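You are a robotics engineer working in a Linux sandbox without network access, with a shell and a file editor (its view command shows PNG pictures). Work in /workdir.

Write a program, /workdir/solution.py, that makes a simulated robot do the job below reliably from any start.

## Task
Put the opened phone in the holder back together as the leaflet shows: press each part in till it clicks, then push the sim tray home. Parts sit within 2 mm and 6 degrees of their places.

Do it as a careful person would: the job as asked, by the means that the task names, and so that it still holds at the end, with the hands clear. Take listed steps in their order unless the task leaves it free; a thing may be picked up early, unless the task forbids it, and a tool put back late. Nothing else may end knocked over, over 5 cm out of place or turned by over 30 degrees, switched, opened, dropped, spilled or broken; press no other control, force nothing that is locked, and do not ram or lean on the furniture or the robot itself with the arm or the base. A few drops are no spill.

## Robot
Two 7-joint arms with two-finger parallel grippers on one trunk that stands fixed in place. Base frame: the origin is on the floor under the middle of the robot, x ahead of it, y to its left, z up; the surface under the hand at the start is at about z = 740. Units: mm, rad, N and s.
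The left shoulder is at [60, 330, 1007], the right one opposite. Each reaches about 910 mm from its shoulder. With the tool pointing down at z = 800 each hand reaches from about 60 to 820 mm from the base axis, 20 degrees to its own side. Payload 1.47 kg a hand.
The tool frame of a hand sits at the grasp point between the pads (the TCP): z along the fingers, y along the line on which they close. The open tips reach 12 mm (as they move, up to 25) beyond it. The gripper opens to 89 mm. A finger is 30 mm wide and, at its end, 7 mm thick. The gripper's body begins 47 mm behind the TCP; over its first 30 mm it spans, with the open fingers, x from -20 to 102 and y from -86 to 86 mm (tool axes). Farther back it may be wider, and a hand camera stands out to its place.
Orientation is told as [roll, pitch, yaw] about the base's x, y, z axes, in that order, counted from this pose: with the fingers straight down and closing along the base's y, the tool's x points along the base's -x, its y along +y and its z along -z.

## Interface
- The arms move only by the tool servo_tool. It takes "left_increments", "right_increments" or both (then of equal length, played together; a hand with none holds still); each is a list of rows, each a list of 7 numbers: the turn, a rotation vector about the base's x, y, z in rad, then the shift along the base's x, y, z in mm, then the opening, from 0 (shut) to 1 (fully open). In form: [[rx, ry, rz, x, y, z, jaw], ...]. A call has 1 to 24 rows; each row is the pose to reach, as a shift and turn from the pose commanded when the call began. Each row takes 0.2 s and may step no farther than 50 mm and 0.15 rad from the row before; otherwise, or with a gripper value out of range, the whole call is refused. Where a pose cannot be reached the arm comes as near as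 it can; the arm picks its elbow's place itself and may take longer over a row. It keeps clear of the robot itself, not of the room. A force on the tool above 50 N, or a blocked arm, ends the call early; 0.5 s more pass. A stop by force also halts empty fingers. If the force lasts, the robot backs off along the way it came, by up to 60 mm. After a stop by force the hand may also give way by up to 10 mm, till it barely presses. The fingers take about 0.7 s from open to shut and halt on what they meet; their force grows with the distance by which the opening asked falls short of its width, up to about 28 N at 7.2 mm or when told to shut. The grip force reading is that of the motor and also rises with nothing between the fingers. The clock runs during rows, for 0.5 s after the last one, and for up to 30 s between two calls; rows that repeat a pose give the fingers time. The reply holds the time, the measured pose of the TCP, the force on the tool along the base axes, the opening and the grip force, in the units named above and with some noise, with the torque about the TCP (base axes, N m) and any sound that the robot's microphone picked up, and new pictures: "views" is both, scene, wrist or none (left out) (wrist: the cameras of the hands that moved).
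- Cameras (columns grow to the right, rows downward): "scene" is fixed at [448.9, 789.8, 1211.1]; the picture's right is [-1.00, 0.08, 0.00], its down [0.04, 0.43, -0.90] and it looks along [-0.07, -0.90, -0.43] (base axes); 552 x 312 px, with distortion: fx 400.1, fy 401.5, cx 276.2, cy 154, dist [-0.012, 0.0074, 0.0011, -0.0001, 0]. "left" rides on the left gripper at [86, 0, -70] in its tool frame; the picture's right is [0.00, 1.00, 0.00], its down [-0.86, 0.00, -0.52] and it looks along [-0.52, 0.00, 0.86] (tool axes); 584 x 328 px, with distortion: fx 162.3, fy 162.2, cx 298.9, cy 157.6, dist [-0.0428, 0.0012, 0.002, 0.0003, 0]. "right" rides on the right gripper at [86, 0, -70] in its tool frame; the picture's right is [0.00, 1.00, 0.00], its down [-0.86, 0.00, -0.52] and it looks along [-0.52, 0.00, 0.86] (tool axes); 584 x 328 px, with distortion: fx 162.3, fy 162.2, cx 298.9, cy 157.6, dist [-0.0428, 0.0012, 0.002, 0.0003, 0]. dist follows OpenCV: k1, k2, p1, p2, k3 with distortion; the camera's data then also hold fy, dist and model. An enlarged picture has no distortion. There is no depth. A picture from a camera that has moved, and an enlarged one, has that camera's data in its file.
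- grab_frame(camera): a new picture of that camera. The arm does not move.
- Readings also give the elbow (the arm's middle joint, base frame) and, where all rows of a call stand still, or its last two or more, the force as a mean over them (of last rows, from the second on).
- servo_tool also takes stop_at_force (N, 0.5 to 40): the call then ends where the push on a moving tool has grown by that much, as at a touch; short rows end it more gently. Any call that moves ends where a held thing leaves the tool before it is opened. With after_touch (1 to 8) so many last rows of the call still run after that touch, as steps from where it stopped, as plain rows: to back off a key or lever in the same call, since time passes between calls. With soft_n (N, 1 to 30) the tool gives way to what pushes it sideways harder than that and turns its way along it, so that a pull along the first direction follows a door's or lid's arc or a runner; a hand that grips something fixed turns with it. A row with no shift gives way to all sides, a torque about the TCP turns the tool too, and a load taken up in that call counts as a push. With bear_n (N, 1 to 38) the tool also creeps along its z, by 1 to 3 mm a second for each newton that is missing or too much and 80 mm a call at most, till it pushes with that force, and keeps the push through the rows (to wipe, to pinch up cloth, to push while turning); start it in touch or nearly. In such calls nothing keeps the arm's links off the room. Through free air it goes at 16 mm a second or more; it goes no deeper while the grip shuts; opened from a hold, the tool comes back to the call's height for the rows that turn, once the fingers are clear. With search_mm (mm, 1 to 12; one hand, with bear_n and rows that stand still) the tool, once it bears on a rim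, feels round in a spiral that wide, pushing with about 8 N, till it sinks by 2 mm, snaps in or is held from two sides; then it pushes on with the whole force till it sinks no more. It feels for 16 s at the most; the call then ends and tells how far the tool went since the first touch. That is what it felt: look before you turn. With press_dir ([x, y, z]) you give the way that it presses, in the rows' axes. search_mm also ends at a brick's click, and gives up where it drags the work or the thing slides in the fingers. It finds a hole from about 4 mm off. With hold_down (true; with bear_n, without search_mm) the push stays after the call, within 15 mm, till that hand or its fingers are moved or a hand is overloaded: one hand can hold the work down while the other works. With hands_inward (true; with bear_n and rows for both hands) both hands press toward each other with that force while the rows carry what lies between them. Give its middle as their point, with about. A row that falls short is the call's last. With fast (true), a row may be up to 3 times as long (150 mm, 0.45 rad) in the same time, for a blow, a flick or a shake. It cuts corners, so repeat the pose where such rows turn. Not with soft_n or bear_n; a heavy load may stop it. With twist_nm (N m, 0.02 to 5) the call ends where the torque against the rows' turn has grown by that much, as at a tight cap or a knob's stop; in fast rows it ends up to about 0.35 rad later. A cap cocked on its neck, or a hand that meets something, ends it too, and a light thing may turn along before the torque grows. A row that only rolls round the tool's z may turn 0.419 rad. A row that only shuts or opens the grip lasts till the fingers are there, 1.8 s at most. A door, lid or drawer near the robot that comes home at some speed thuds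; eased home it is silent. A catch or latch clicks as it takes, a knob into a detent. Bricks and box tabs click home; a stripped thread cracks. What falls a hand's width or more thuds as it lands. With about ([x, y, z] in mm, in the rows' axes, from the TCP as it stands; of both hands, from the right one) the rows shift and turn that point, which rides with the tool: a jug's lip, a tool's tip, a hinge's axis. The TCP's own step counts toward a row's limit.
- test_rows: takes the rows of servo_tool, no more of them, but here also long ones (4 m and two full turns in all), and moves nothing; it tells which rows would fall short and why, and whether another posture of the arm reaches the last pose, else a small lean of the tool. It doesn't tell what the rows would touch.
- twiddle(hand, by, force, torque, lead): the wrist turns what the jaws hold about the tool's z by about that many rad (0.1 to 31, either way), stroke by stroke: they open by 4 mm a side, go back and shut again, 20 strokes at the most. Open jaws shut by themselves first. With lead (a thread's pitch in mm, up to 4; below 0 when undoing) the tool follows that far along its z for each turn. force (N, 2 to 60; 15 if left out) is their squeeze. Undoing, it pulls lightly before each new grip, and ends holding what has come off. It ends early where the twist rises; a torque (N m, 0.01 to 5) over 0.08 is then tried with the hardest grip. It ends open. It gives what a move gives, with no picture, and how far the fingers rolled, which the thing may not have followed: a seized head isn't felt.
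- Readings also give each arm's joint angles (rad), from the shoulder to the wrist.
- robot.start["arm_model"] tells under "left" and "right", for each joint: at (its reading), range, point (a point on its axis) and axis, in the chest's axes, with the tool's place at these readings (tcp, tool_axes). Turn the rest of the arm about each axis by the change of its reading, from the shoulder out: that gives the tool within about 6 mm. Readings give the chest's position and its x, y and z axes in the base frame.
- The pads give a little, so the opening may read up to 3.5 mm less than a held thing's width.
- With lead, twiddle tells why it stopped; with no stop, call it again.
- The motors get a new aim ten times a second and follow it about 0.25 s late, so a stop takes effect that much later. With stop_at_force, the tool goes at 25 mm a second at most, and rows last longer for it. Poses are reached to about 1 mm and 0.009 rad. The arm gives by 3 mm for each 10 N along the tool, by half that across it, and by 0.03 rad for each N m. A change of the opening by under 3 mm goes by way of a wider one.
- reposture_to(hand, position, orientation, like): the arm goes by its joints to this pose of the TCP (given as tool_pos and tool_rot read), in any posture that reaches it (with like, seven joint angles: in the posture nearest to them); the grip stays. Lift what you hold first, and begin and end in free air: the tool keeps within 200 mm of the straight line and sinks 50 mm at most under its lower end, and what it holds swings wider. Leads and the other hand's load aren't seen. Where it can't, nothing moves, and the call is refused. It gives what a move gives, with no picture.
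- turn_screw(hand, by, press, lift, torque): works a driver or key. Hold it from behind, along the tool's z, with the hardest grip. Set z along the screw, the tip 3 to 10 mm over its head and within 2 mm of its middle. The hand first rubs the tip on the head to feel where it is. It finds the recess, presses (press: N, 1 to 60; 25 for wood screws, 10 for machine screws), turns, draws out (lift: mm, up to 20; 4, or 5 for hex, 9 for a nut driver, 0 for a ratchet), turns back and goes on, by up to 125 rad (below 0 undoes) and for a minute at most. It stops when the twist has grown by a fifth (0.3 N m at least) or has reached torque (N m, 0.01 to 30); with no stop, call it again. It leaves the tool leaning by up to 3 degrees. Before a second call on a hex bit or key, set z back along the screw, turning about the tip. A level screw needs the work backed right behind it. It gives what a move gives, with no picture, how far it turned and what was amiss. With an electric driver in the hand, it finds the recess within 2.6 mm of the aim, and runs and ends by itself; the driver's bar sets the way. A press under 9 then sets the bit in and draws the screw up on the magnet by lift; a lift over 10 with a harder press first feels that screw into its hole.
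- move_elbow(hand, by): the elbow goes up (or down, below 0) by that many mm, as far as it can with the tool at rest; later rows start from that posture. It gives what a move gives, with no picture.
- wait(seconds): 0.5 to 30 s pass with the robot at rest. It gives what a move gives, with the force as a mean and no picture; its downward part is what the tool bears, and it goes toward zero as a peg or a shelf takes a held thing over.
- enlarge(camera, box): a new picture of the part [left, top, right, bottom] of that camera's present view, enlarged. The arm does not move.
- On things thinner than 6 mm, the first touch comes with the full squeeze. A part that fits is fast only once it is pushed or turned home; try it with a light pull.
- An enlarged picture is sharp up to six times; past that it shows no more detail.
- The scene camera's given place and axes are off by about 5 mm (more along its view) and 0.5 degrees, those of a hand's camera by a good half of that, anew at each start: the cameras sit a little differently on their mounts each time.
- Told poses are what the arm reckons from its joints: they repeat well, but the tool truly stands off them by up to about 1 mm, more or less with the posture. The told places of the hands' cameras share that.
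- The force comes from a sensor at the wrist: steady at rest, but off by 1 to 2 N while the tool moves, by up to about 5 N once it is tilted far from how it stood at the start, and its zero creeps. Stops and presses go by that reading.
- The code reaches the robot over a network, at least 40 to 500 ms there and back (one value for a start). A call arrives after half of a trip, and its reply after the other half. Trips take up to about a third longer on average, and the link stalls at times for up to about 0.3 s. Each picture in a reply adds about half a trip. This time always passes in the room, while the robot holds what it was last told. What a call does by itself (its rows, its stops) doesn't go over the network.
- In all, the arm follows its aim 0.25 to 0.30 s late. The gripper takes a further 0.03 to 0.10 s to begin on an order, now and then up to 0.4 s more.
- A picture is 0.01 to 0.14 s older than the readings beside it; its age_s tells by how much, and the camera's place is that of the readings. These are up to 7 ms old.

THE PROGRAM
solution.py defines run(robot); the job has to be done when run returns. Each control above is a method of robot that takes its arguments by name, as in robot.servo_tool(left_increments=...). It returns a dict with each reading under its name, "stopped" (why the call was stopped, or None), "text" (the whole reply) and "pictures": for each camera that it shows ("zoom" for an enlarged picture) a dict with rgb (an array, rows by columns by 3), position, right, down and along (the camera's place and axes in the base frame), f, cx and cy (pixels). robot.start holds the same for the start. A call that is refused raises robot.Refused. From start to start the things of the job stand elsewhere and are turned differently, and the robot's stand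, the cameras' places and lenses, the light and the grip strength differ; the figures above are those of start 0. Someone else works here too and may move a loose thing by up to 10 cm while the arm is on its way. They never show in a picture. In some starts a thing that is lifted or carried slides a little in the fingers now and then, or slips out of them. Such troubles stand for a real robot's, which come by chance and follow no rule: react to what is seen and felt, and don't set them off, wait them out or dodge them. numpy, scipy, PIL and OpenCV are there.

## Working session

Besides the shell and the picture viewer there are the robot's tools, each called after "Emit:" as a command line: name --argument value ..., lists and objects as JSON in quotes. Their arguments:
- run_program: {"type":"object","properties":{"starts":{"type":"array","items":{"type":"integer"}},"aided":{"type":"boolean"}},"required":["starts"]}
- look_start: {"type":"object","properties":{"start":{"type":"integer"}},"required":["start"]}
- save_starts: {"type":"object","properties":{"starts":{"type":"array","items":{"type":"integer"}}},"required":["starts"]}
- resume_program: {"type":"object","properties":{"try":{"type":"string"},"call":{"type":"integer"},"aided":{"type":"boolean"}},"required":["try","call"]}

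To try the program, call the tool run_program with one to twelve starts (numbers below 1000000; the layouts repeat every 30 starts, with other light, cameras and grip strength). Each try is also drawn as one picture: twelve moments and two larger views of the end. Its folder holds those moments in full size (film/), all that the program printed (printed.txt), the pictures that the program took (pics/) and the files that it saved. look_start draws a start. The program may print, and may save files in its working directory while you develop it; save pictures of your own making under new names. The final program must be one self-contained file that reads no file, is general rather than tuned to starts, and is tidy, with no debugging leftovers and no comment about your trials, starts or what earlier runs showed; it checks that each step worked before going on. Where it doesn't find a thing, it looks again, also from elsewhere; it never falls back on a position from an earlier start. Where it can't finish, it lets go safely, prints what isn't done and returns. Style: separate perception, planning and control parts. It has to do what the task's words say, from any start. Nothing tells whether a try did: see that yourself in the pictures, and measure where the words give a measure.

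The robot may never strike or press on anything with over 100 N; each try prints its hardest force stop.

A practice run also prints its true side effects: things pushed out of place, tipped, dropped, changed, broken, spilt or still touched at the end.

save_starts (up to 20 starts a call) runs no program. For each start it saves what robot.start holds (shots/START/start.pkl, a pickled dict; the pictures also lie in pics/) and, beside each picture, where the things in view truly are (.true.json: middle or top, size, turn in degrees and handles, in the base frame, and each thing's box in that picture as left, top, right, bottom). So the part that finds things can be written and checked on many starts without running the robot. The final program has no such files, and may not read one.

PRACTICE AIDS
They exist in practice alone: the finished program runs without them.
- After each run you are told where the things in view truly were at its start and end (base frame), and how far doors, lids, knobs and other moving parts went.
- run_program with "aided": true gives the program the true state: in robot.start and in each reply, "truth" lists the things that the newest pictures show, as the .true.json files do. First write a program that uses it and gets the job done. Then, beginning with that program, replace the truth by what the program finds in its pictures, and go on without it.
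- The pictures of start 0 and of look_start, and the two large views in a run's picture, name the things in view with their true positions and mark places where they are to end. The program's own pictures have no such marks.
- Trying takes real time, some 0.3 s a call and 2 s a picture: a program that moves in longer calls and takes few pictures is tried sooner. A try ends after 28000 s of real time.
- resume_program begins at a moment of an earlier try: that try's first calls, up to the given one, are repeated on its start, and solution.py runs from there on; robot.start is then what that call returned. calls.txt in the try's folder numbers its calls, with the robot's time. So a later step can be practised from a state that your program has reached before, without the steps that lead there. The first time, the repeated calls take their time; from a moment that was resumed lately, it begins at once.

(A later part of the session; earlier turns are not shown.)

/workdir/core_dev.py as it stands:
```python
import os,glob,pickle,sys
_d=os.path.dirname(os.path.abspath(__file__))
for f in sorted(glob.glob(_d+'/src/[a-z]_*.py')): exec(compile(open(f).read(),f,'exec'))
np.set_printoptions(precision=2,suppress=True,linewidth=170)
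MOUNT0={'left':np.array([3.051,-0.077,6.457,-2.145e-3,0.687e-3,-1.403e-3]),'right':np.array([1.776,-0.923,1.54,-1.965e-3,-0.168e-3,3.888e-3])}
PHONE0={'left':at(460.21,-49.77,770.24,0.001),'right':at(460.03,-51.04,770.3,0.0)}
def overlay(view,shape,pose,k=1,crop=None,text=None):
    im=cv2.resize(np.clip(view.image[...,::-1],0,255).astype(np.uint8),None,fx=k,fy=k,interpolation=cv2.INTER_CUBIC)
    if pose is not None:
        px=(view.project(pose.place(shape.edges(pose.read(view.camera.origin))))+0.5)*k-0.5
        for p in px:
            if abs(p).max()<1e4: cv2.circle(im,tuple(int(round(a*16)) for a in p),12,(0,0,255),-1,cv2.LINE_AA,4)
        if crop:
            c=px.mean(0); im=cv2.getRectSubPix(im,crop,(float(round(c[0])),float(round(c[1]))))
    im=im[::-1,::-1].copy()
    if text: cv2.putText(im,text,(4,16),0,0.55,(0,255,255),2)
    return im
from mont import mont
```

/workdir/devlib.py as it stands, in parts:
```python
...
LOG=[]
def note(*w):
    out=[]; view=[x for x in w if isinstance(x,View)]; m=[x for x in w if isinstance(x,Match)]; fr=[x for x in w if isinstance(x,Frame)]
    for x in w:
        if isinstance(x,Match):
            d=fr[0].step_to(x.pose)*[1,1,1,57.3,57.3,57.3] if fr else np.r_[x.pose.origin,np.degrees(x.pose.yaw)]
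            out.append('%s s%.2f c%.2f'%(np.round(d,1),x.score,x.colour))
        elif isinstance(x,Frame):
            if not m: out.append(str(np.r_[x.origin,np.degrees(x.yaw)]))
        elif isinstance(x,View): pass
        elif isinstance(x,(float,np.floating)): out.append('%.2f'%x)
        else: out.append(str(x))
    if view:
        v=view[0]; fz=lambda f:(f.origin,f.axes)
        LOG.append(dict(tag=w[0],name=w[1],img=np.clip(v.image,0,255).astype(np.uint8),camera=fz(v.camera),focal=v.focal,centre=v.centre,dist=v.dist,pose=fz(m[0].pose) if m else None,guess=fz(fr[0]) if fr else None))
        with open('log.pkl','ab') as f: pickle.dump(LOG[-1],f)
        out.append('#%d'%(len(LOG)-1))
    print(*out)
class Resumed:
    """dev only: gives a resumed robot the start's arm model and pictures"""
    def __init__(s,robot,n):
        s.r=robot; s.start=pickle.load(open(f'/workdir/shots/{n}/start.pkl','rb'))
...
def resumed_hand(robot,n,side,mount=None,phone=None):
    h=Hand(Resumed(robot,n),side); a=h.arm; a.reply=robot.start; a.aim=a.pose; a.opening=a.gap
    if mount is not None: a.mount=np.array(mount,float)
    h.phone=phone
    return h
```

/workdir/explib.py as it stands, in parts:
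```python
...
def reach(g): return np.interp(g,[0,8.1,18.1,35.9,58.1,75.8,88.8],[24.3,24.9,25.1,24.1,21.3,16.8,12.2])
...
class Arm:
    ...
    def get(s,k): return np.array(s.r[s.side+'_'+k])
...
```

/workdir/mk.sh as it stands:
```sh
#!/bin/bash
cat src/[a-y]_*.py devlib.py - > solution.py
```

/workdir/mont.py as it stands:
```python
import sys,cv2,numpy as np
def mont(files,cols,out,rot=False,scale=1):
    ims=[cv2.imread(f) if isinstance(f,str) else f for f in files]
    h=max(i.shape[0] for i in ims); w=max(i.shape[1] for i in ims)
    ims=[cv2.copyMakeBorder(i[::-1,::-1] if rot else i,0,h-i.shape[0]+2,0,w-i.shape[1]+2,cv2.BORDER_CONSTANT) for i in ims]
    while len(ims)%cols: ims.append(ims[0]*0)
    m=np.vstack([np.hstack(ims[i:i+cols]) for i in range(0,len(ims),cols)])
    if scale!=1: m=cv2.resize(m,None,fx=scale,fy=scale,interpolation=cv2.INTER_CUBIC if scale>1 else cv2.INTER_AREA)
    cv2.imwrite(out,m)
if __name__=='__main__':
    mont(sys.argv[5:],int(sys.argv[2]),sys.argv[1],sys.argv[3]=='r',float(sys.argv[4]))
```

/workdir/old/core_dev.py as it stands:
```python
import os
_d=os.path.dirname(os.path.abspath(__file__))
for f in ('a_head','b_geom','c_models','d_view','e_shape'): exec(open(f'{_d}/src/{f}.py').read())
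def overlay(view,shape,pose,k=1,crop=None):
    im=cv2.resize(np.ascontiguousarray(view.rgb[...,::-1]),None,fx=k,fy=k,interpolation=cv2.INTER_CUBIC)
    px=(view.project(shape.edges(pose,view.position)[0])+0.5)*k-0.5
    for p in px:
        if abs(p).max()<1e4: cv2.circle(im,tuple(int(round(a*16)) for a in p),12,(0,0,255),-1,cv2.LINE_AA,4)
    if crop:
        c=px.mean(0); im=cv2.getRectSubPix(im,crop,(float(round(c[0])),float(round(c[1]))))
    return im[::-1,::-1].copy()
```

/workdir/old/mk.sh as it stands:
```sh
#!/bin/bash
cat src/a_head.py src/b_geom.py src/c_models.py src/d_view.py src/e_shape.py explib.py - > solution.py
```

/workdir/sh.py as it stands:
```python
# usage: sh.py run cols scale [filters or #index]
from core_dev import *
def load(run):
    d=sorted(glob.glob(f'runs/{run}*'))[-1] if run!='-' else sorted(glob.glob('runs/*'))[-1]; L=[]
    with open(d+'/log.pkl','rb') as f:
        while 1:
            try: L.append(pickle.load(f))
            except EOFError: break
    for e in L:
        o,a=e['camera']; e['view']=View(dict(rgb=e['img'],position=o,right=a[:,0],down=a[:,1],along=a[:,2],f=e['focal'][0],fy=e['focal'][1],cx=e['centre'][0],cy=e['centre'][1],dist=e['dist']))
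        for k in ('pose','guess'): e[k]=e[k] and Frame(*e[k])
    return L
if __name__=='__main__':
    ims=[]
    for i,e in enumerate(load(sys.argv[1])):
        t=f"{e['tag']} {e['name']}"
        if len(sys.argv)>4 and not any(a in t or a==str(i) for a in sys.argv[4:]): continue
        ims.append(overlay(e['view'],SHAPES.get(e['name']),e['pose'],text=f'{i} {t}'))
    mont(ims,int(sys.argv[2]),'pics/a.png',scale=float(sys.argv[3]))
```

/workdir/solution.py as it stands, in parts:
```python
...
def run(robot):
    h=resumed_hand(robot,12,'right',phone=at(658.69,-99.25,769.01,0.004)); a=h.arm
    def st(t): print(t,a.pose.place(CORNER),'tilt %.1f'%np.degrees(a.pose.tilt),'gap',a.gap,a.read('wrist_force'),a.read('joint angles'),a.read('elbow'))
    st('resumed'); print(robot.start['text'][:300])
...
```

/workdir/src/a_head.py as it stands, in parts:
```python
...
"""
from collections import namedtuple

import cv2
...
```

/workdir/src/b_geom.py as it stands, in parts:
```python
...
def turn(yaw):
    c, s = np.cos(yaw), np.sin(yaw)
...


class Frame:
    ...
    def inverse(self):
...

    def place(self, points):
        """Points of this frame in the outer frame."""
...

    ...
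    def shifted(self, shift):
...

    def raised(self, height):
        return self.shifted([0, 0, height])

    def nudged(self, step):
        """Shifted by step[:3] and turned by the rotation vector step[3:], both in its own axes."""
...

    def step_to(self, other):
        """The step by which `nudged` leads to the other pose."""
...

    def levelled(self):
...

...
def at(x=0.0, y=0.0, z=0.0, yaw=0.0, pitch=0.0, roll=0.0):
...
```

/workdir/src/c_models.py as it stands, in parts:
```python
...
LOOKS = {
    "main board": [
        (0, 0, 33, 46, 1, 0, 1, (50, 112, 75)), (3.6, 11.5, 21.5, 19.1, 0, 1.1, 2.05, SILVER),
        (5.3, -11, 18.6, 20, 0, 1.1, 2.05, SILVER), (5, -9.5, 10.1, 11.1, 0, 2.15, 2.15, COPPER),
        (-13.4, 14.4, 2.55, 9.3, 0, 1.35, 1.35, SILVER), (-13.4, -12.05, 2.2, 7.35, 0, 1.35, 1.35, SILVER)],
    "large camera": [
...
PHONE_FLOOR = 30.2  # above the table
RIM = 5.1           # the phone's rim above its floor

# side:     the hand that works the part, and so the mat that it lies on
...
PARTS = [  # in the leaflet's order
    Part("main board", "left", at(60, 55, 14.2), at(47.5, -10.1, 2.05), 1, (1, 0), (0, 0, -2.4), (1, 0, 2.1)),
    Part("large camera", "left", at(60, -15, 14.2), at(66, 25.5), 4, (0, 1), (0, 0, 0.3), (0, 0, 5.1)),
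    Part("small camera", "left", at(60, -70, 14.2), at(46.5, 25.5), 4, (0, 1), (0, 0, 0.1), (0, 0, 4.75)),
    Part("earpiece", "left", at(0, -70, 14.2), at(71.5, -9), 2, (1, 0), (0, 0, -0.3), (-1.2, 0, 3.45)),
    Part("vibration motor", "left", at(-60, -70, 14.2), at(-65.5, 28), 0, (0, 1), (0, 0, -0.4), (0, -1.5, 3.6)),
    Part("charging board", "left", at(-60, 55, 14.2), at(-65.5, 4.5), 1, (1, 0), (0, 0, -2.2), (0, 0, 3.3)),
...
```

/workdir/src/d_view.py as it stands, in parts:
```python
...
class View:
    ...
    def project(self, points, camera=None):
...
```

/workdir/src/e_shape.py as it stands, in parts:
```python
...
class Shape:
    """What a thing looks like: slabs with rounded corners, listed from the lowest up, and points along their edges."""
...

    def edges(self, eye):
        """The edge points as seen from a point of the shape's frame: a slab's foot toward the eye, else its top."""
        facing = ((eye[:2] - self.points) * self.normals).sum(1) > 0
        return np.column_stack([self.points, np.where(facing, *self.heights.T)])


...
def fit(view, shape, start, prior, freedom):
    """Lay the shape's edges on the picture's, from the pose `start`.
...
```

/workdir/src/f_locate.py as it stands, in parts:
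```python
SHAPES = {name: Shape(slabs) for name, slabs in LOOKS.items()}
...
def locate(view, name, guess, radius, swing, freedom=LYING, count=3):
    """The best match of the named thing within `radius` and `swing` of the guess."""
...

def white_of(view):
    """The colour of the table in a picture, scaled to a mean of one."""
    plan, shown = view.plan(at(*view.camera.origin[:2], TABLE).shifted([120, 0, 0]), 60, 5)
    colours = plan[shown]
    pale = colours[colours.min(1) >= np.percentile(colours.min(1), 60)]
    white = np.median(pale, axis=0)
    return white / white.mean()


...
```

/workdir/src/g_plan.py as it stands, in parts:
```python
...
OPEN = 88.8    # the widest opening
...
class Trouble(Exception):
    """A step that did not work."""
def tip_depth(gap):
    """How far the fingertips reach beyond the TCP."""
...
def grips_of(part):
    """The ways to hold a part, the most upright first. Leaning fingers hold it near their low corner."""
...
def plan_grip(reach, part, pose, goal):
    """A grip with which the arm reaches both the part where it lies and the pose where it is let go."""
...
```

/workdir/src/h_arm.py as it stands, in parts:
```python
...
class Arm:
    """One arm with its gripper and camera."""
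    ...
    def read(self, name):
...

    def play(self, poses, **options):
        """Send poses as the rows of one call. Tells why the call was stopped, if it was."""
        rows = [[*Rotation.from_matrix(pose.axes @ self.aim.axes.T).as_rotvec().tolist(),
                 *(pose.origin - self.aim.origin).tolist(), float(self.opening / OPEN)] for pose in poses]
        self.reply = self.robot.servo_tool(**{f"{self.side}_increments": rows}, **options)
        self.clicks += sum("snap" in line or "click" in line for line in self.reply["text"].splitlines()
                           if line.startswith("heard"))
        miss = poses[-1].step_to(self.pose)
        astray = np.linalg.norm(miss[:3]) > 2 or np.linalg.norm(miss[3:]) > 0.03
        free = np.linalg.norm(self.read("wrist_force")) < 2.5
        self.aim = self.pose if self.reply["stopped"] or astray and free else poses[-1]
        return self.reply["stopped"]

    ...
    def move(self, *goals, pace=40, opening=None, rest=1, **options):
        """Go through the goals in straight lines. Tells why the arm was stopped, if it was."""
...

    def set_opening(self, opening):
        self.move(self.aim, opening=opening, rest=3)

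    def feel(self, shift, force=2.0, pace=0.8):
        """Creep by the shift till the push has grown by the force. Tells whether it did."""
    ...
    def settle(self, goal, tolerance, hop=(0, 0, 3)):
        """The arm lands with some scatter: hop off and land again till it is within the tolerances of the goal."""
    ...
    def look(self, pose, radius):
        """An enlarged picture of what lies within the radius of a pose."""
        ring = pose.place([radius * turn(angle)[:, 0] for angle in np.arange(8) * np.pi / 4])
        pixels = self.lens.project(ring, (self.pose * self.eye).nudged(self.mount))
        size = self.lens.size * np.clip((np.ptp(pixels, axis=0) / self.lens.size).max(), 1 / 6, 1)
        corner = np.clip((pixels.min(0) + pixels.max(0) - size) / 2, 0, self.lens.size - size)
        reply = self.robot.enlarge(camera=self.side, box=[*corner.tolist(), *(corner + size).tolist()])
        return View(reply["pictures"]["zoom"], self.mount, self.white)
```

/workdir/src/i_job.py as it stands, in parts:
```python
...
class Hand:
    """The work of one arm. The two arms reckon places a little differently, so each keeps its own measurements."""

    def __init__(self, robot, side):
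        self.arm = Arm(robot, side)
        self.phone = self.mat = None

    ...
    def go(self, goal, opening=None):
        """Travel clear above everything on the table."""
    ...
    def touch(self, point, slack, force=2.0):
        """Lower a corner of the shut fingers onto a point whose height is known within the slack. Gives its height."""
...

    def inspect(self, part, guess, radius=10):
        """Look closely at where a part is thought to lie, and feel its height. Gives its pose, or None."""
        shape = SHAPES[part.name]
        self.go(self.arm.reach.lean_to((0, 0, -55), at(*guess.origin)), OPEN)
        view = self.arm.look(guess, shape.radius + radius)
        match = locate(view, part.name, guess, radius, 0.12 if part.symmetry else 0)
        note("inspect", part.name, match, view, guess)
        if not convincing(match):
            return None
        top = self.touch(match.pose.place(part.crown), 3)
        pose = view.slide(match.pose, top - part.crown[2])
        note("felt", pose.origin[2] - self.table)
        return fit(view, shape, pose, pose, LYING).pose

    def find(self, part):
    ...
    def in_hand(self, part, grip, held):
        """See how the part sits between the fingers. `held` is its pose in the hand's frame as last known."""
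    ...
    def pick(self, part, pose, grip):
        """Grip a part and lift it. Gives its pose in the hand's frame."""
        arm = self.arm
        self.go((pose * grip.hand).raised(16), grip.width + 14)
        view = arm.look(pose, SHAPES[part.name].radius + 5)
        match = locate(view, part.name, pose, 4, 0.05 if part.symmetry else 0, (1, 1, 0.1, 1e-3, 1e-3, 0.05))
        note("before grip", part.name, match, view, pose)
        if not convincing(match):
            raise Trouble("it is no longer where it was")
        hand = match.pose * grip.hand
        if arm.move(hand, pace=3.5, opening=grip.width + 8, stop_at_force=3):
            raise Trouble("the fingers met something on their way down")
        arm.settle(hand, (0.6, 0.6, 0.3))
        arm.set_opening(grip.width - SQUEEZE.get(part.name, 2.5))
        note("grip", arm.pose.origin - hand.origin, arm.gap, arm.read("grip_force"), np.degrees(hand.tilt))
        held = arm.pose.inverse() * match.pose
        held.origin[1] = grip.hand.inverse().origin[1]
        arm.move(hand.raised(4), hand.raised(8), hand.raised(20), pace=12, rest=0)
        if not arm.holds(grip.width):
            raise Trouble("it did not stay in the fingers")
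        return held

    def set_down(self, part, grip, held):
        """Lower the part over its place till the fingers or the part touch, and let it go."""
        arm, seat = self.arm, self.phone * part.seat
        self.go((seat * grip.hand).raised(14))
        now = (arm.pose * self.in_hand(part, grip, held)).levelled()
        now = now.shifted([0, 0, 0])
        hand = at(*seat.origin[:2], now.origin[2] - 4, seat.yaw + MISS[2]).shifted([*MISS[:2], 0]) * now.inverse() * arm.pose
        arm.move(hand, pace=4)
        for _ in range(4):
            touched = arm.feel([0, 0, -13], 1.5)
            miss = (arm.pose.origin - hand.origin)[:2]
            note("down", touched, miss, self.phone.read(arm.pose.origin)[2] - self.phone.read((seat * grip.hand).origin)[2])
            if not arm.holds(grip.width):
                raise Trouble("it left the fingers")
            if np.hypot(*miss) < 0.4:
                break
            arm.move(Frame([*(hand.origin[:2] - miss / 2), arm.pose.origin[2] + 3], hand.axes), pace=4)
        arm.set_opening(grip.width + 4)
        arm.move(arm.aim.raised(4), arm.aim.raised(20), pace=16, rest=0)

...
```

```bash
cd /workdir
python3 - <<'E'
import re
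def sub(f,a,b,n=1):
    s=open(f).read(); assert a in s,(f,a); open(f,'w').write(s.replace(a,b,n))
sub('src/a_head.py','from collections import namedtuple\n','import copy\nfrom collections import namedtuple\n')
sub('src/e_shape.py','''    def edges(self, eye):''','''    def only(self, keep):
        """The shape with just some of its edge points."""
        shape = copy.copy(self)
        shape.points, shape.normals = self.points[keep], self.normals[keep]
        shape.heights, shape.contrast = self.heights[keep], self.contrast[keep]
        return shape

    def edges(self, eye):''')
sub('src/f_locate.py','''def white_of(view):''','''def phone_with(parts):
    """The marks by which the phone is known while these parts are in it."""
    slabs = list(LOOKS["battery bed"])
    for part in parts:
        u, v, z = part.seat.origin
        foot = PHONE_BACK if part.name == "cover" else None
        for s in SHAPES[part.name].slabs:
            slabs.append(s._replace(u=s.u + u, v=s.v + v, bottom=foot or max(s.bottom + z, WALL), top=s.top + z))
            foot = None
    return Shape(slabs)


def unhidden(points, eye, gap, held, half):
    """Which points the camera at `eye` sees past the fingers and a held thing of that half size, in the hand's frame."""
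    def meet(plane):
        lens, ends = plane.read(eye), plane.read(points)
        return (lens + (ends - lens) * (lens[2] / np.maximum(lens[2] - ends[:, 2:], 1)))[:, :2]

    x, y = meet(at(z=-tip_depth(gap))).T
    behind_fingers = (x > -18) & (abs(y) < gap / 2 + 20 + 0.5 * x)
    behind_thing = np.all(abs(meet(held)) < np.add(half, 5), axis=1)
    return (x > -102) & (x < 70) & (abs(y) < 150 + x / 2) & ~behind_fingers & ~behind_thing


def white_of(view):''')
sub('src/c_models.py','''RIM = 5.1           # the phone's rim above its floor
''','''PHONE_BACK = -2.2   # the phone's underside, the walls of its pockets and its rim, above its floor
WALL = 1.8
RIM = 5.1
''')
sub('src/h_arm.py','''        ring = pose.place([radius * turn(angle)[:, 0] for angle in np.arange(8) * np.pi / 4])
        pixels = self.lens.project(ring, (self.pose * self.eye).nudged(self.mount))
        size = self.lens.size * np.clip((np.ptp(pixels, axis=0) / self.lens.size).max(), 1 / 6, 1)
''','''        return self.look_at(pose.place([radius * turn(angle)[:, 0] for angle in np.arange(8) * np.pi / 4]))

    def look_at(self, points, margin=0):
        """An enlarged picture of some points."""
        pixels = self.lens.project(points, (self.pose * self.eye).nudged(self.mount))
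        size = self.lens.size * np.clip(((np.ptp(pixels, axis=0) + 2 * margin) / self.lens.size).max(), 1 / 6, 1)
''')
sub('src/i_job.py','''    def __init__(self, robot, side):
        self.arm = Arm(robot, side)
''','''    def __init__(self, robot, side, fitted):
        self.arm, self.fitted = Arm(robot, side), fitted
''')
sub('src/i_job.py','''    def inspect(self''','''    def approach(self, goal, part, held):
        """Carry a part to the hand pose that `goal` gives in the phone's frame, and find the phone anew from there.

        The arm's reckoning shifts with its posture, so the phone is measured in the posture that will be used. Where
        the part would hide it, the hand looks from a little aside.
        """
        arm, marks = self.arm, phone_with(self.fitted)
        body, eye = SHAPES[part.name].slabs[0], arm.eye.nudged(arm.mount).origin
        points = np.column_stack([marks.points, marks.heights[:, 1]])
        for aside in (0, 30, 60, 90, 120):
            stand = goal.shifted([0, aside * arm.reach.outward, aside / 4])
            shown = unhidden(stand.read(points), eye, arm.gap, held, (body.length / 2, body.width / 2))
            if shown.mean() < 0.5:
                continue
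            self.go(self.phone * stand)
            view = arm.look_at(self.phone.place(points[shown]), 8)
            starts = [self.phone * at(u, v) for u, v in ((0, 0), (2.5, 0), (-2.5, 0), (0, 2.5), (0, -2.5))]
            match = max((fit(view, marks.only(shown), start, self.phone, (3, 3, 3, 0.003, 0.003, 0.01))
                         for start in starts), key=lambda m: m.score)
            note("approach", part.name, aside, shown.mean(), match, view, self.phone, dict(shown=shown, n=len(self.fitted)))
            if match.score > 0.6:
                self.phone = match.pose.levelled()
                stopped = arm.move(self.phone * goal, pace=20) if aside else None
                if stopped:
                    raise Trouble(stopped)
                return
        raise Trouble("the phone is not to be seen")

    def inspect(self''')
sub('devlib.py','''        elif isinstance(x,View): pass
''','''        elif isinstance(x,(View,dict)): pass
''')
sub('devlib.py','''        with open('log.pkl','ab')''','''        LOG[-1].update(*[x for x in w if isinstance(x,dict)])
        with open('log.pkl','ab')''')
sub('devlib.py',"h=Hand(Resumed(robot,n),side)","h=Hand(Resumed(robot,n),side,[])")
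sub('sh.py',"SHAPES.get(e['name']),","shape_of(e),")
sub('sh.py',"if __name__","def shape_of(e): return phone_with(PARTS[:e['n']]).only(e['shown']) if 'shown' in e else SHAPES.get(e['name'])\nif __name__")
E
./mk.sh <<'E'
def run(robot):
    h=resumed_hand(robot,0,'right',[1.776,-0.923,1.54,-1.965e-3,-0.168e-3,3.888e-3],at(460.03,-51.04,770.3,0.0)); a=h.arm
    h.fitted+=PARTS[:-1]
    part=PARTS[-1]._replace(hold=(0,-18,-2.5))
    print('cover top',h.touch(h.phone.place([47,-25,6.8]),3)-770.3, a.read('joint angles'))
    pose=h.find(part)
    mouth=part.seat*at(0,-27.4)
    grip=plan_grip(a.reach,part,pose,h.phone*mouth)
    held=h.pick(part,pose,grip)
    held=h.in_hand(part,grip,held)
    h.approach(mouth*at(0,-8)*held.inverse(),part,held)
    h.phone=at(*h.phone.origin[:2],770.3,h.phone.yaw)
    held=h.in_hand(part,grip,held)
    def where(t): print(t,(h.phone*mouth).step_to(a.pose*held)*[1,1,1,57.3,57.3,57.3],a.read('wrist_force'),a.gap,a.read('grip_force'))
    for dz in (0,.5,-.5,1,-1):
        hand=h.phone*mouth*at(0,-2.5,dz)*held.inverse()
        a.move(hand,pace=4); a.settle(hand,(0.4,1,0.15),hop=(0,-3,0)); where('ready')
        t=a.feel([0,7,0],1.5); where('felt %s'%t)
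        held=h.in_hand(part,grip,held)
        if not t: break
        a.move(a.aim.shifted([0,-3,0]),pace=4)
    else: return
    t=a.feel([0,10,0],4,1.5); where('deeper %s'%t)
    held=h.in_hand(part,grip,held)
E
```

```text
(no output)
```

Emit:
resume_program --try "runs/014_start0" --call 383 --aided true

```text
start 0: the program crashed; ended at 577 s after 16 calls; force stops 0; side effects: sp sim is still touched; picture: runs/019_start0/film.png
truly, at the start (base frame, mm): loaded sim tray middle [342.0, -291.0, 755.0], turned -69.0 degrees; green main board middle [481.0, 265.0, 755.0], turned -80.0 degrees; large silver camera middle [493.0, 196.0, 757.0], turned -80.0 degrees; small gold camera middle [503.0, 142.0, 756.0], turned -80.0 degrees; black earpiece middle [444.0, 131.0, 756.0], turned -80.0 degrees; blue charging board middle [363.0, 244.0, 756.0], turned -80.0 degrees; grey loudspeaker middle [375.0, 175.0, 756.0], turned -80.0 degrees; silver phone battery middle [480.0, -243.0, 756.0], turned -69.0 degrees; orange ribbon link middle [425.0, 235.0, 754.0], turned 10.0 degrees; black board shield middle [398.0, -274.0, 755.0], turned -69.0 degrees; teal back cover middle [468.0, -376.0, 759.0], turned -69.0 degrees; blue small parts mat middle [431.0, 200.0, 747.0], turned -80.0 degrees; opened teal phone middle [460.0, -50.0, 772.0], turned -90.0 degrees; blue large parts mat middle [450.0, -327.0, 750.0], turned -69.0 degrees; phone leaflet middle [788.0, 53.0, 873.0], turned -99.0 degrees
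truly, at the end (base frame, mm): loaded sim tray middle [342.0, -292.0, 776.0], turned -69.0 degrees; teal back cover middle [460.0, -50.0, 775.0], turned -90.0 degrees; blue large parts mat middle [450.0, -327.0, 750.0], turned -69.0 degrees; blue small parts mat middle [431.0, 200.0, 747.0], turned -80.0 degrees; opened teal phone middle [460.0, -50.0, 772.0], turned -90.0 degrees; phone leaflet middle [788.0, 53.0, 873.0], turned -99.0 degrees
cover top 6.7854959258793315 [ 2.67 -0.56 -2.1   2.21 -1.24  0.66 -1.67]
survey right mat [ 449.8 -329.9  740.1 -159.3] s1.00 c0.87
inspect sim tray [ 0.9  1.5  0.  -0.  -0.   0.2] s0.96 c1.00 #0
felt 13.85
before grip sim tray [-0.5 -0.4  0.1 -0.   0.  -0.2] s0.96 c1.00 #1
grip [-0.41  0.38  0.17] 14.80 5.8 0.03
in hand sim tray [-0.6 -0.4  1.2 -0.8 14.9  0.8] s0.89 c1.00 #2
Traceback (most recent call last):
  File "solution.py", line 882, in run
    h.approach(mouth*at(0,-8)*held.inverse(),part,held)
    ~~~~~~~~~~^^^^^^^^^^^^^^^^^^^^^^^^^^^^^^^^^^^^^^^^^
  File "solution.py", line 726, in approach
    raise Trouble("the phone is not to be seen")
<run_path>.Trouble: the phone is not to be seen
```

```bash
cd /workdir && python3 sh.py 019 3 1.0
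```

```text
(no output)
```

View /workdir/pics/a.png

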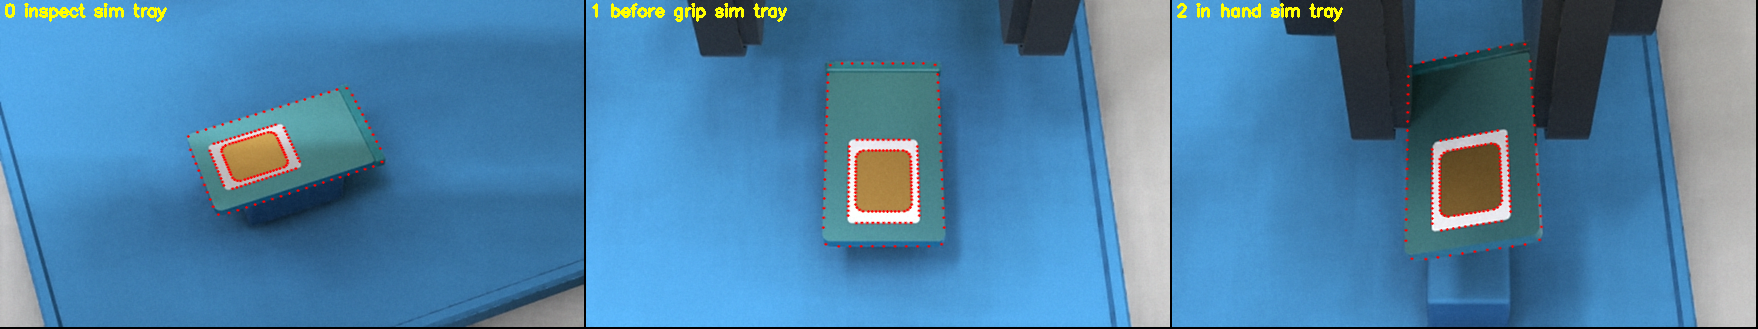

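```bash
cd /workdir && ./mk.sh <<'E'
def run(robot):
    h=resumed_hand(robot,0,'right',[1.776,-0.923,1.54,-1.965e-3,-0.168e-3,3.888e-3],at(460.03,-51.04,770.3,0.0)); a=h.arm
    part=PARTS[-1]; sh=SHAPES[part.name]
    pose=h.find(part)
    def ramp(to,n):
        rows=[[0]*6+[float(o/OPEN)] for o in np.r_[np.linspace(a.opening,to,n+1)[1:],to,to]]
        a.reply=robot.servo_tool(right_increments=rows); a.opening=to
    def see(t):
        v=a.look(pose,18); m=locate(v,part.name,pose,3,0,(1.5,1.5,1,.2,.2,.05)); print('  ',t,np.round(pose.step_to(m.pose)*[1,1,1,57.3,57.3,57.3],1),'s%.2f'%m.score,a.gap,a.read('grip_force'),a.read('wrist_force')); return m
    for v,z,sq,n in ((-14,-2.5,2.5,1),(-14,-2.5,2.5,12),(-14,-5.5,2.5,1),(-14,-5.5,2.5,12),(-14,-5.5,15,12),(0,-4,2.5,1)):
        print(v,z,sq,n)
        grip=next(grips_of(part._replace(hold=(0,v,z))))
        h.go((pose*grip.hand).raised(16),29) if a.pose.tilt>.1 else a.move((pose*grip.hand).raised(16),opening=29,pace=8)
        pose=locate(a.look(pose,19),part.name,pose,4,.1,(2,2,.05,1e-3,1e-3,.1)).pose
        hand=pose*grip.hand; a.move(hand,pace=3.5,opening=21,stop_at_force=3); a.settle(hand,(.6,.6,.3))
        for k in range(3):
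            ramp(15-sq,n); see('grip'); ramp(21,4)
    a.move(a.aim.raised(30))
E
```

```text
(no output)
```

Emit:
resume_program --try "runs/014_start0" --call 383 --aided true

```text
start 0: the program ran to its end; ended at 693 s after 89 calls; force stops 0; side effects: none; picture: runs/020_start0/film.png
truly, at the start (base frame, mm): loaded sim tray middle [342.0, -291.0, 755.0], turned -69.0 degrees; green main board middle [481.0, 265.0, 755.0], turned -80.0 degrees; large silver camera middle [493.0, 196.0, 757.0], turned -80.0 degrees; small gold camera middle [503.0, 142.0, 756.0], turned -80.0 degrees; black earpiece middle [444.0, 131.0, 756.0], turned -80.0 degrees; blue charging board middle [363.0, 244.0, 756.0], turned -80.0 degrees; grey loudspeaker middle [375.0, 175.0, 756.0], turned -80.0 degrees; silver phone battery middle [480.0, -243.0, 756.0], turned -69.0 degrees; orange ribbon link middle [425.0, 235.0, 754.0], turned 10.0 degrees; black board shield middle [398.0, -274.0, 755.0], turned -69.0 degrees; teal back cover middle [468.0, -376.0, 759.0], turned -69.0 degrees; blue small parts mat middle [431.0, 200.0, 747.0], turned -80.0 degrees; opened teal phone middle [460.0, -50.0, 772.0], turned -90.0 degrees; blue large parts mat middle [450.0, -327.0, 750.0], turned -69.0 degrees; phone leaflet middle [788.0, 53.0, 873.0], turned -99.0 degrees
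truly, at the end (base frame, mm): loaded sim tray middle [340.0, -291.0, 755.0], turned -71.0 degrees; teal back cover middle [460.0, -50.0, 775.0], turned -90.0 degrees; blue large parts mat middle [450.0, -327.0, 750.0], turned -69.0 degrees; blue small parts mat middle [431.0, 200.0, 747.0], turned -80.0 degrees; opened teal phone middle [460.0, -50.0, 772.0], turned -90.0 degrees; phone leaflet middle [788.0, 53.0, 873.0], turned -99.0 degrees
survey right mat [ 449.5 -329.8  740.1 -159.3] s1.00 c0.87
inspect sim tray [ 1.4  1.   0.  -0.  -0.   0.6] s0.94 c1.00 #0
felt 14.05
-14 -2.5 2.5 1
   grip [-0.8  0.1  1.8 -0.6 12.7  0.5] s0.91 14.8 7.2 [-0.2  0.5  0.1]
   grip [-0.6  0.7  1.1  0.2 -2.7 -0. ] s0.88 14.8 7.1 [0.  0.4 0.1]
   grip [-0.6  0.6  0.7  0.1 -0.3  0. ] s0.86 14.8 7.7 [-0.3  0.4  0.1]
-14 -2.5 2.5 12
   grip [ 0.   0.8  1.  -0.2 -0.5 -0.2] s0.89 14.8 7.6 [0.1 0.1 0.1]
   grip [-0.   0.8  0.9 -0.2 -0.2 -0.3] s0.89 14.8 7.3 [-0.3  0.1  0.5]
   grip [-0.   0.8  0.9 -0.2  0.  -0.4] s0.89 14.8 7.6 [-0.2 -0.2  0.4]
-14 -5.5 2.5 1
   grip [-0.9  1.3  0.8  0.5  0.1  0.5] s0.91 15.2 5.0 [-0.2  0.   0. ]
   grip [-0.8  1.2  1.   0.7 -0.1  0.1] s0.89 14.8 5.3 [-0.3 -0.2  0. ]
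   grip [-0.8  1.3  0.7 -0.1 -0.1 -0.1] s0.86 14.8 5.7 [-0.2 -0.1  0. ]
-14 -5.5 2.5 12
   grip [ 0.1  0.6  0.6 -0.3 -0.2  0.3] s0.89 14.8 7.9 [-0.2 -0.2  0.2]
   grip [ 0.1  0.6  0.6 -0.2  0.1 -0. ] s0.89 14.8 7.5 [-0.3  0.   0.4]
   grip [ 0.1  0.6  0.6 -0.2 -0.   0.1] s0.90 14.8 8.2 [-0.1 -0.2  0. ]
-14 -5.5 15 12
   grip [-0.3  1.   0.7 -0.  -1.2 -0.6] s0.89 14.8 27.8 [ 0.6 -0.2 -0.1]
   grip [-0.4  0.9  0.8  0.  -0.7  0.1] s0.90 14.8 28.0 [ 0.1 -0.4 -0.1]
   grip [-0.4  1.   0.9  0.5 -0.4 -0.1] s0.89 14.8 27.1 [ 0.1 -0.4 -0.2]
0 -4 2.5 1
   grip [-0.4 -0.2  0.7 -1.5  2.  -0.7] s0.76 14.8 7.9 [-0.1 -0.2  0. ]
   grip [-0.5 -0.6  0.2 -1.2 -3.7 -0.5] s0.81 14.8 5.3 [-0.3 -0.4  0.1]
   grip [-0.4 -0.2 -0.2 -1.3 -0.4  0. ] s0.77 14.8 5.3 [-0.5 -0.3 -0.1]
```

```bash
cd /workdir
python3 - <<'E'
def sub(f,a,b,n=1):
    s=open(f).read(); assert a in s,(f,a); open(f,'w').write(s.replace(a,b,n))
sub('src/h_arm.py','''    def play(self, poses, **options):
        """Send poses as the rows of one call. Tells why the call was stopped, if it was."""
        rows = [[*Rotation.from_matrix(pose.axes @ self.aim.axes.T).as_rotvec().tolist(),
                 *(pose.origin - self.aim.origin).tolist(), float(self.opening / OPEN)] for pose in poses]
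''','''    def play(self, poses, openings=None, **options):
        """Send poses as the rows of one call. Tells why the call was stopped, if it was."""
        rows = [[*Rotation.from_matrix(pose.axes @ self.aim.axes.T).as_rotvec().tolist(),
                 *(pose.origin - self.aim.origin).tolist(), float(opening / OPEN)]
                for pose, opening in zip(poses, openings or [self.opening] * len(poses))]
''')
sub('src/h_arm.py','''    def set_opening(self, opening):
        self.move(self.aim, opening=opening, rest=3)
''','''    def ease_fingers(self, opening):
        """Move the fingers slowly: shut at speed, they tip a thin part over."""
        openings = [*np.linspace(self.opening, opening, 13)[1:], opening, opening]
        self.opening = opening
        self.play([self.aim] * len(openings), openings)
''')
sub('src/i_job.py','arm.set_opening(grip.width - S','arm.ease_fingers(grip.width - S')
sub('src/i_job.py','arm.set_opening(grip.width + 4)','arm.ease_fingers(grip.width + 4)')
sub('src/i_job.py','opening=grip.width + 8','opening=grip.width + 7')
E
cat > t4.py <<'E'
from core_dev import *
eye=np.array([-86,0,70.])
for i,p in enumerate(PARTS):
    marks=phone_with(PARTS[:i]); pts=np.column_stack([marks.points,marks.heights[:,1]]); b=SHAPES[p.name].slabs[0]; out=1 if p.side=='left' else -1
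    G=list(grips_of(p)); G=[g for g in G if g.hand.tilt<.01]+[g for g in G if abs(g.hand.tilt-np.radians(24))<.01][:1]
    s=''
    for g in G:
        goal=(p.seat*g.hand).raised(14) if i<11 else p.seat*at(0,-35.4)*g.hand
        s+=' | %4d/%2d '%(round(np.degrees(g.hand.yaw)),round(np.degrees(g.hand.tilt)))+' '.join('%2d'%(100*unhidden(goal.shifted([0,a*out,a/4]).read(pts),eye,g.width,g.hand.inverse(),(b.length/2,b.width/2)).mean()) for a in (0,30,60,90))
    print('%-15s%4d'%(p.name,len(pts)),s)
E
python3 t4.py
```

```text
main board      210  |   90/ 0 77 95 100 100 |    0/ 0 100 100 100 100 |  -90/ 0 88 70 51 32 |  180/ 0  0  0 18 58 |   90/24 86 100 100 50
large camera    540  |    0/ 0 89 94 95 95 |   90/ 0 100 100 75 27 |  180/ 0 37 76 92 100 |  -90/ 0 38 32 26 15 |    0/24 85 83 79 71
small camera    692  |    0/ 0 70 83 100 100 |   90/ 0 82 100 80 43 |  180/ 0 60 86 99 100 |  -90/ 0 28 19 13  7 |    0/24 71 94 91 85
earpiece        832  |   90/ 0 53 77 100 95 |    0/ 0 87 83 93 94 |  -90/ 0 82 57 26 21 |  180/ 0 18 16 53 92 |   90/24 66 100 96 60
vibration motor 944  |    0/ 0  4 16 38 62 |   90/ 0 99 92 67 43 |  180/ 0 33 34 37 33 |  -90/ 0 93 89 76 50 |    0/24 12 56 95 100
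charging board 1040  |   90/ 0 87 95 96 67 |    0/ 0  0  3 23 48 |  -90/ 0 96 82 79 70 |  180/ 0 30 30 38 43 |   90/24 83 74 48 19
loudspeaker    1300  |   90/ 0 67 77 100 100 |    0/ 0 18  6 25 48 |  -90/ 0 97 81 66 63 |  180/ 0 44 31 47 55 |   90/24 70 91 82 63
battery        1472  |    0/ 0 35 39 55 78 |  180/ 0 49 53 66 88 |    0/24 37 42 69 91
ribbon         1445  |    0/ 0 32 52 77 99 |  180/ 0 54 70 90 100 |    0/24 41 65 91 96
shield         1469  |    0/ 0 28 49 65 67 |  180/ 0 20 37 55 83 |    0/24 40 56 62 61
cover          1392  |    0/ 0  0  8 33 75 |  180/ 0  0 16 35 74 |    0/24  0  1 42 67
sim tray        236  |  -90/ 0 44 30 24  0 |   90/ 0 16 11  0  0 |  -90/24 47 27 18  0
```

```bash
cd /workdir && python3 - <<'E'
def sub(f,a,b,n=1):
    s=open(f).read(); assert a in s,(f,a); open(f,'w').write(s.replace(a,b,n))
sub('src/i_job.py','shown.mean() < 0.5','shown.mean() < 0.3')
sub('src/c_models.py','at(-65.5, 28), 0, (0, 1)','at(-65.5, 28), 0, (1, 0)')
E
./mk.sh <<'E'
def run(robot):
    h=resumed_hand(robot,0,'right',[1.776,-0.923,1.54,-1.965e-3,-0.168e-3,3.888e-3],at(460.03,-51.04,770.3,0.0)); a=h.arm
    h.fitted+=PARTS[:-1]
    part=PARTS[-1]._replace(hold=(0,-18,-3.5))
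    pose=h.find(part)
    mouth=part.seat*at(0,-27.4)
    grip=plan_grip(a.reach,part,pose,h.phone*mouth)
    held0=h.pick(part,pose,grip)
    held=h.in_hand(part,grip,held0)
    held=held0
    h.approach(mouth*at(0,-8)*held.inverse(),part,held)
    h.phone=at(*h.phone.origin[:2],770.3,h.phone.yaw)
    h.in_hand(part,grip,held)
    def where(t): print(t,(h.phone*mouth).step_to(a.pose*held)*[1,1,1,57.3,57.3,57.3],a.read('wrist_force'),a.gap,a.read('grip_force'))
    for dz in (0,.5,-.5,1,-1):
        hand=h.phone*mouth*at(0,-3,dz)*held.inverse()
        a.move(hand,pace=4); a.settle(hand,(0.4,1,0.15),hop=(0,-3,0)); where('ready')
        t=a.feel([0,8,0],1.5); where('felt %s'%t)
        h.in_hand(part,grip,held)
        if not t: break
        a.move(a.aim.shifted([0,-3,0]),pace=4)
    else: return
    t=a.feel([0,10,0],4,1.5); where('deeper %s'%t)
    h.in_hand(part,grip,held)
E
```

```text
(no output)
```

Emit:
resume_program --try "runs/014_start0" --call 383 --aided true

```text
start 0: the program ran to its end; ended at 632 s after 59 calls; force stops 0; side effects: sp sim is still touched; picture: runs/021_start0/film.png
truly, at the start (base frame, mm): loaded sim tray middle [342.0, -291.0, 755.0], turned -69.0 degrees; green main board middle [481.0, 265.0, 755.0], turned -80.0 degrees; large silver camera middle [493.0, 196.0, 757.0], turned -80.0 degrees; small gold camera middle [503.0, 142.0, 756.0], turned -80.0 degrees; black earpiece middle [444.0, 131.0, 756.0], turned -80.0 degrees; blue charging board middle [363.0, 244.0, 756.0], turned -80.0 degrees; grey loudspeaker middle [375.0, 175.0, 756.0], turned -80.0 degrees; silver phone battery middle [480.0, -243.0, 756.0], turned -69.0 degrees; orange ribbon link middle [425.0, 235.0, 754.0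], turned 10.0 degrees; black board shield middle [398.0, -274.0, 755.0], turned -69.0 degrees; teal back cover middle [468.0, -376.0, 759.0], turned -69.0 degrees; blue small parts mat middle [431.0, 200.0, 747.0], turned -80.0 degrees; opened teal phone middle [460.0, -50.0, 772.0], turned -90.0 degrees; blue large parts mat middle [450.0, -327.0, 750.0], turned -69.0 degrees; phone leaflet middle [788.0, 53.0, 873.0], turned -99.0 degrees
truly, at the end (base frame, mm): loaded sim tray middle [507.0, -104.0, 771.0], turned -90.0 degrees; teal back cover middle [460.0, -50.0, 775.0], turned -90.0 degrees; opened teal phone middle [460.0, -50.0, 772.0], turned -90.0 degrees; blue small parts mat middle [431.0, 200.0, 747.0], turned -80.0 degrees; blue large parts mat middle [450.0, -327.0, 750.0], turned -69.0 degrees; phone leaflet middle [788.0, 53.0, 873.0], turned -99.0 degrees
survey right mat [ 449.5 -329.8  740.1 -159.3] s1.00 c0.87
inspect sim tray [ 1.4  1.   0.  -0.  -0.   0.4] s0.95 c1.00 #0
felt 14.06
before grip sim tray [-0.6 -0.2  0.1 -0.  -0.  -0.4] s0.96 c1.00 #1
grip [-0.02 -0.54 -0.03] 14.80 6.9 0.03
in hand sim tray [-0.4 -0.2  1.2 -0.9 11.3  0.2] s0.89 c1.00 #2
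approach sim tray 0 0.41 [ 0.   0.5 -0.3  0.   0.  -0.1] s0.96 c0.88 #3
in hand sim tray [ 0.  -0.   1.4 -0.8 12.6  0.3] s0.94 c1.00 #4
ready [ 0.13 -3.61 -0.06 -0.31  0.2   0.03] [-0.4 -0.4 -0.2] 14.8 7.1
felt True [ 0.43 -0.31 -0.06 -0.31  0.2   0.03] [-0.4 -0.7  0.1] 14.8 6.9
in hand sim tray [-0.3 -0.2  1.7 -0.7 12.4  0.4] s0.85 c1.00 #5
ready [-0.05 -3.02  0.61  0.21  0.14  0.03] [-0.2 -0.1  0. ] 14.8 7.5
felt True [ 0.25 -0.32  0.91  0.21  0.14  0.03] [-0.3 -0.9 -0.1] 14.8 6.9
in hand sim tray [-0.4  0.1  1.6 -0.7 12.7  0.4] s0.88 c1.00 #6
ready [-0.28 -2.82 -0.69  0.21 -0.31  0.03] [-0.2 -0.4 -0.1] 14.8 6.7
felt True [ 0.32 -0.32 -0.49  0.21 -0.31  0.03] [-0.3 -0.5 -0.1] 14.8 7.1
in hand sim tray [-0.2  0.1  1.6 -0.8 12.5  0.3] s0.86 c1.00 #7
ready [ 0.15 -2.91  0.94 -0.31  0.14  0.03] [-0.2 -0.2  0.3] 14.8 6.7
felt True [ 0.05 -0.41  0.84 -0.31  0.14  0.03] [ 0.1 -0.6  0. ] 14.8 7.0
in hand sim tray [-0.2  0.2  1.6 -0.7 12.8  0.4] s0.86 c1.00 #8
ready [-0.25 -3.01 -1.66 -0.31  0.14  0.03] [-0.2 -0.4 -0.2] 14.8 7.3
felt True [ 0.05 -0.11 -1.16 -0.31  0.14  0.03] [-0.1 -0.8 -0.1] 14.8 6.7
in hand sim tray [-0.3 -0.3  1.4 -0.7 12.9  0.5] s0.82 c1.00 #9
```

```bash
cd /workdir && tail -3 runs/021_start0/calls.txt; python3 - <<'E'
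import sys; sys.argv=['']
from sh import *
L=load('021')
for e in L: print(e['tag'],e['pose'].origin,e['guess'].origin)
E
python3 sh.py 021 3 1.0 2 3 5
```

```text
440 630.3 s servo_tool
441 630.5 s enlarge
442 631.7 s servo_tool
inspect [ 342.75 -292.15  754.31] [ 341.75 -293.56  754.31]
before grip [ 342.34 -292.53  754.28] [ 342.86 -292.14  754.16]
in hand [ 341.73 -292.89  775.45] [ 342.01 -292.52  774.28]
approach [460.05 -50.56 769.97] [460.03 -51.04 770.3 ]
in hand [ 507.2  -110.55  771.43] [ 507.18 -110.51  769.99]
in hand [ 507.7  -102.28  772.01] [ 507.98 -102.11  770.29]
in hand [ 507.43 -102.02  772.85] [ 507.8  -102.12  771.26]
in hand [ 507.71 -101.98  771.44] [ 507.87 -102.12  769.86]
in hand [ 507.4  -101.98  772.83] [ 507.6  -102.21  771.19]
in hand [ 507.31 -102.25  770.6 ] [ 507.6  -101.91  769.19]
```

View /workdir/pics/a.png

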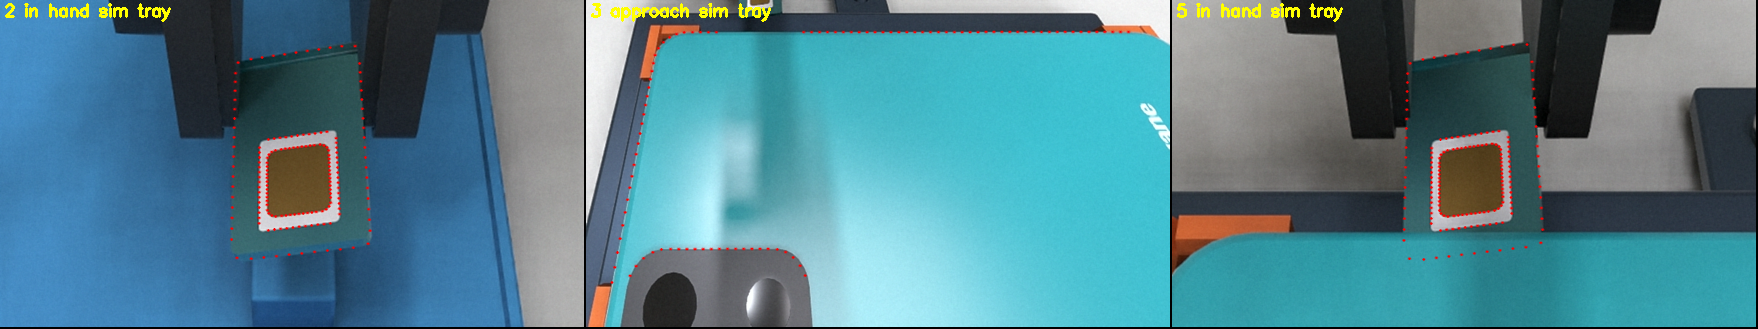

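```bash
cd /workdir && ./mk.sh <<'E'
def run(robot):
    h=resumed_hand(robot,0,'right',[1.776,-0.923,1.54,-1.965e-3,-0.168e-3,3.888e-3],at(460.03,-51.04,770.3,0.0)); a=h.arm
    part=PARTS[-1]; sh=SHAPES[part.name]
    pose=h.find(part)
    def see(g):
        v=a.look(g,18); m=locate(v,part.name,g,3,0,(1.5,1.5,1,.2,.2,.05)); return '%s %.0fN'%(np.round((g.step_to(m.pose)*[1,1,1,57.3,57.3,57.3])[2:5],1),a.read('grip_force'))
    for v,z,sq in ((-14,-3.5,2.5),(-14,-6,2.5),(-18,-6,2.5),(-18,-3.5,2.5),(-14,-6,1),(-14,-3.5,15),(-11,-3.5,2.5)):
        grip=next(grips_of(part._replace(hold=(0,v,z))))
        for off in (0.7,-0.7):
            h.go((pose*grip.hand).raised(16),29) if a.pose.tilt>.1 else a.move((pose*grip.hand).raised(16),opening=29,pace=8)
            pose=locate(a.look(pose,19),part.name,pose,4,.1,(2,2,.05,1e-3,1e-3,.1)).pose
            hand=pose*at(off)*grip.hand; a.move(hand,pace=3.5,opening=22,stop_at_force=3)
            a.ease_fingers(15-sq); s1=see(pose); a.move(hand.raised(8),pace=4,rest=4); s2=see(pose.raised(8)); a.move(hand,pace=3); a.ease_fingers(21)
            print(v,z,sq,off,s1,s2)
    a.move(a.aim.raised(30))
E
```

```text
(no output)
```

Emit:
resume_program --try "runs/014_start0" --call 383 --aided true

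```text
start 0: the program ran to its end; ended at 793 s after 134 calls; force stops 0; side effects: none; picture: runs/022_start0/film.png
truly, at the start (base frame, mm): loaded sim tray middle [342.0, -291.0, 755.0], turned -69.0 degrees; green main board middle [481.0, 265.0, 755.0], turned -80.0 degrees; large silver camera middle [493.0, 196.0, 757.0], turned -80.0 degrees; small gold camera middle [503.0, 142.0, 756.0], turned -80.0 degrees; black earpiece middle [444.0, 131.0, 756.0], turned -80.0 degrees; blue charging board middle [363.0, 244.0, 756.0], turned -80.0 degrees; grey loudspeaker middle [375.0, 175.0, 756.0], turned -80.0 degrees; silver phone battery middle [480.0, -243.0, 756.0], turned -69.0 degrees; orange ribbon link middle [425.0, 235.0, 754.0], turned 10.0 degrees; black board shield middle [398.0, -274.0, 755.0], turned -69.0 degrees; teal back cover middle [468.0, -376.0, 759.0], turned -69.0 degrees; blue small parts mat middle [431.0, 200.0, 747.0], turned -80.0 degrees; opened teal phone middle [460.0, -50.0, 772.0], turned -90.0 degrees; blue large parts mat middle [450.0, -327.0, 750.0], turned -69.0 degrees; phone leaflet middle [788.0, 53.0, 873.0], turned -99.0 degrees
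truly, at the end (base frame, mm): loaded sim tray middle [332.0, -289.0, 755.0], turned -69.0 degrees; teal back cover middle [460.0, -50.0, 775.0], turned -90.0 degrees; blue large parts mat middle [444.0, -329.0, 750.0], turned -68.0 degrees; blue small parts mat middle [431.0, 200.0, 747.0], turned -80.0 degrees; opened teal phone middle [460.0, -50.0, 772.0], turned -90.0 degrees; phone leaflet middle [788.0, 53.0, 873.0], turned -99.0 degrees
survey right mat [ 449.5 -329.8  740.1 -159.3] s1.00 c0.87
inspect sim tray [ 1.4  0.9  0.  -0.  -0.   0.4] s0.96 c1.00 #0
felt 13.95
-14 -3.5 2.5 0.7 [1.  0.  1.6] 8N [ 1.1 -0.2  2.2] 8N
-14 -3.5 2.5 -0.7 [ 2.  -0.7 11.7] 6N [ 1.8 -0.8 11.9] 7N
-14 -6 2.5 0.7 [ 0.9  0.2 -0.4] 8N [ 0.3 -0.  -0.1] 8N
-14 -6 2.5 -0.7 [ 1.7  0.1 -1.9] 6N [ 1.4 -0.1 -1.2] 6N
-18 -6 2.5 0.7 [ 1.3 -0.6 -0.1] 8N [ 0.8 -0.6  0.2] 8N
-18 -6 2.5 -0.7 [ 1.3 -0.8 -0.7] 7N [ 1.5 -0.5 -0.6] 8N
-18 -3.5 2.5 0.7 [ 1.6 -0.2 -1.9] 7N [ 1.  -0.3 -1.7] 8N
-18 -3.5 2.5 -0.7 [ 1.1  1.6 -0.6] 8N [ 0.5  2.  -0.5] 8N
-14 -6 1 0.7 [ 0.6 -0.3 -0.3] 2N [ 1.2 -0.1 -0.5] 3N
-14 -6 1 -0.7 [ 0.7 -0.1 -0.8] 2N [ 0.7 -0.1 -0.8] 1N
-14 -3.5 15 0.7 [ 1.8 -0.3 -3.6] 28N [ 1.8 -0.3 -3.6] 27N
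-14 -3.5 15 -0.7 [ 0.8 -0.7  0.1] 28N [ 0.4 -0.9  0.5] 28N
-11 -3.5 2.5 0.7 [ 0.6  0.2 -1.3] 8N [ 0.9 -0.1 -0.9] 8N
-11 -3.5 2.5 -0.7 [ 0.4  0.3 -0.9] 5N [-0.1  0.1  0.3] 5N
```

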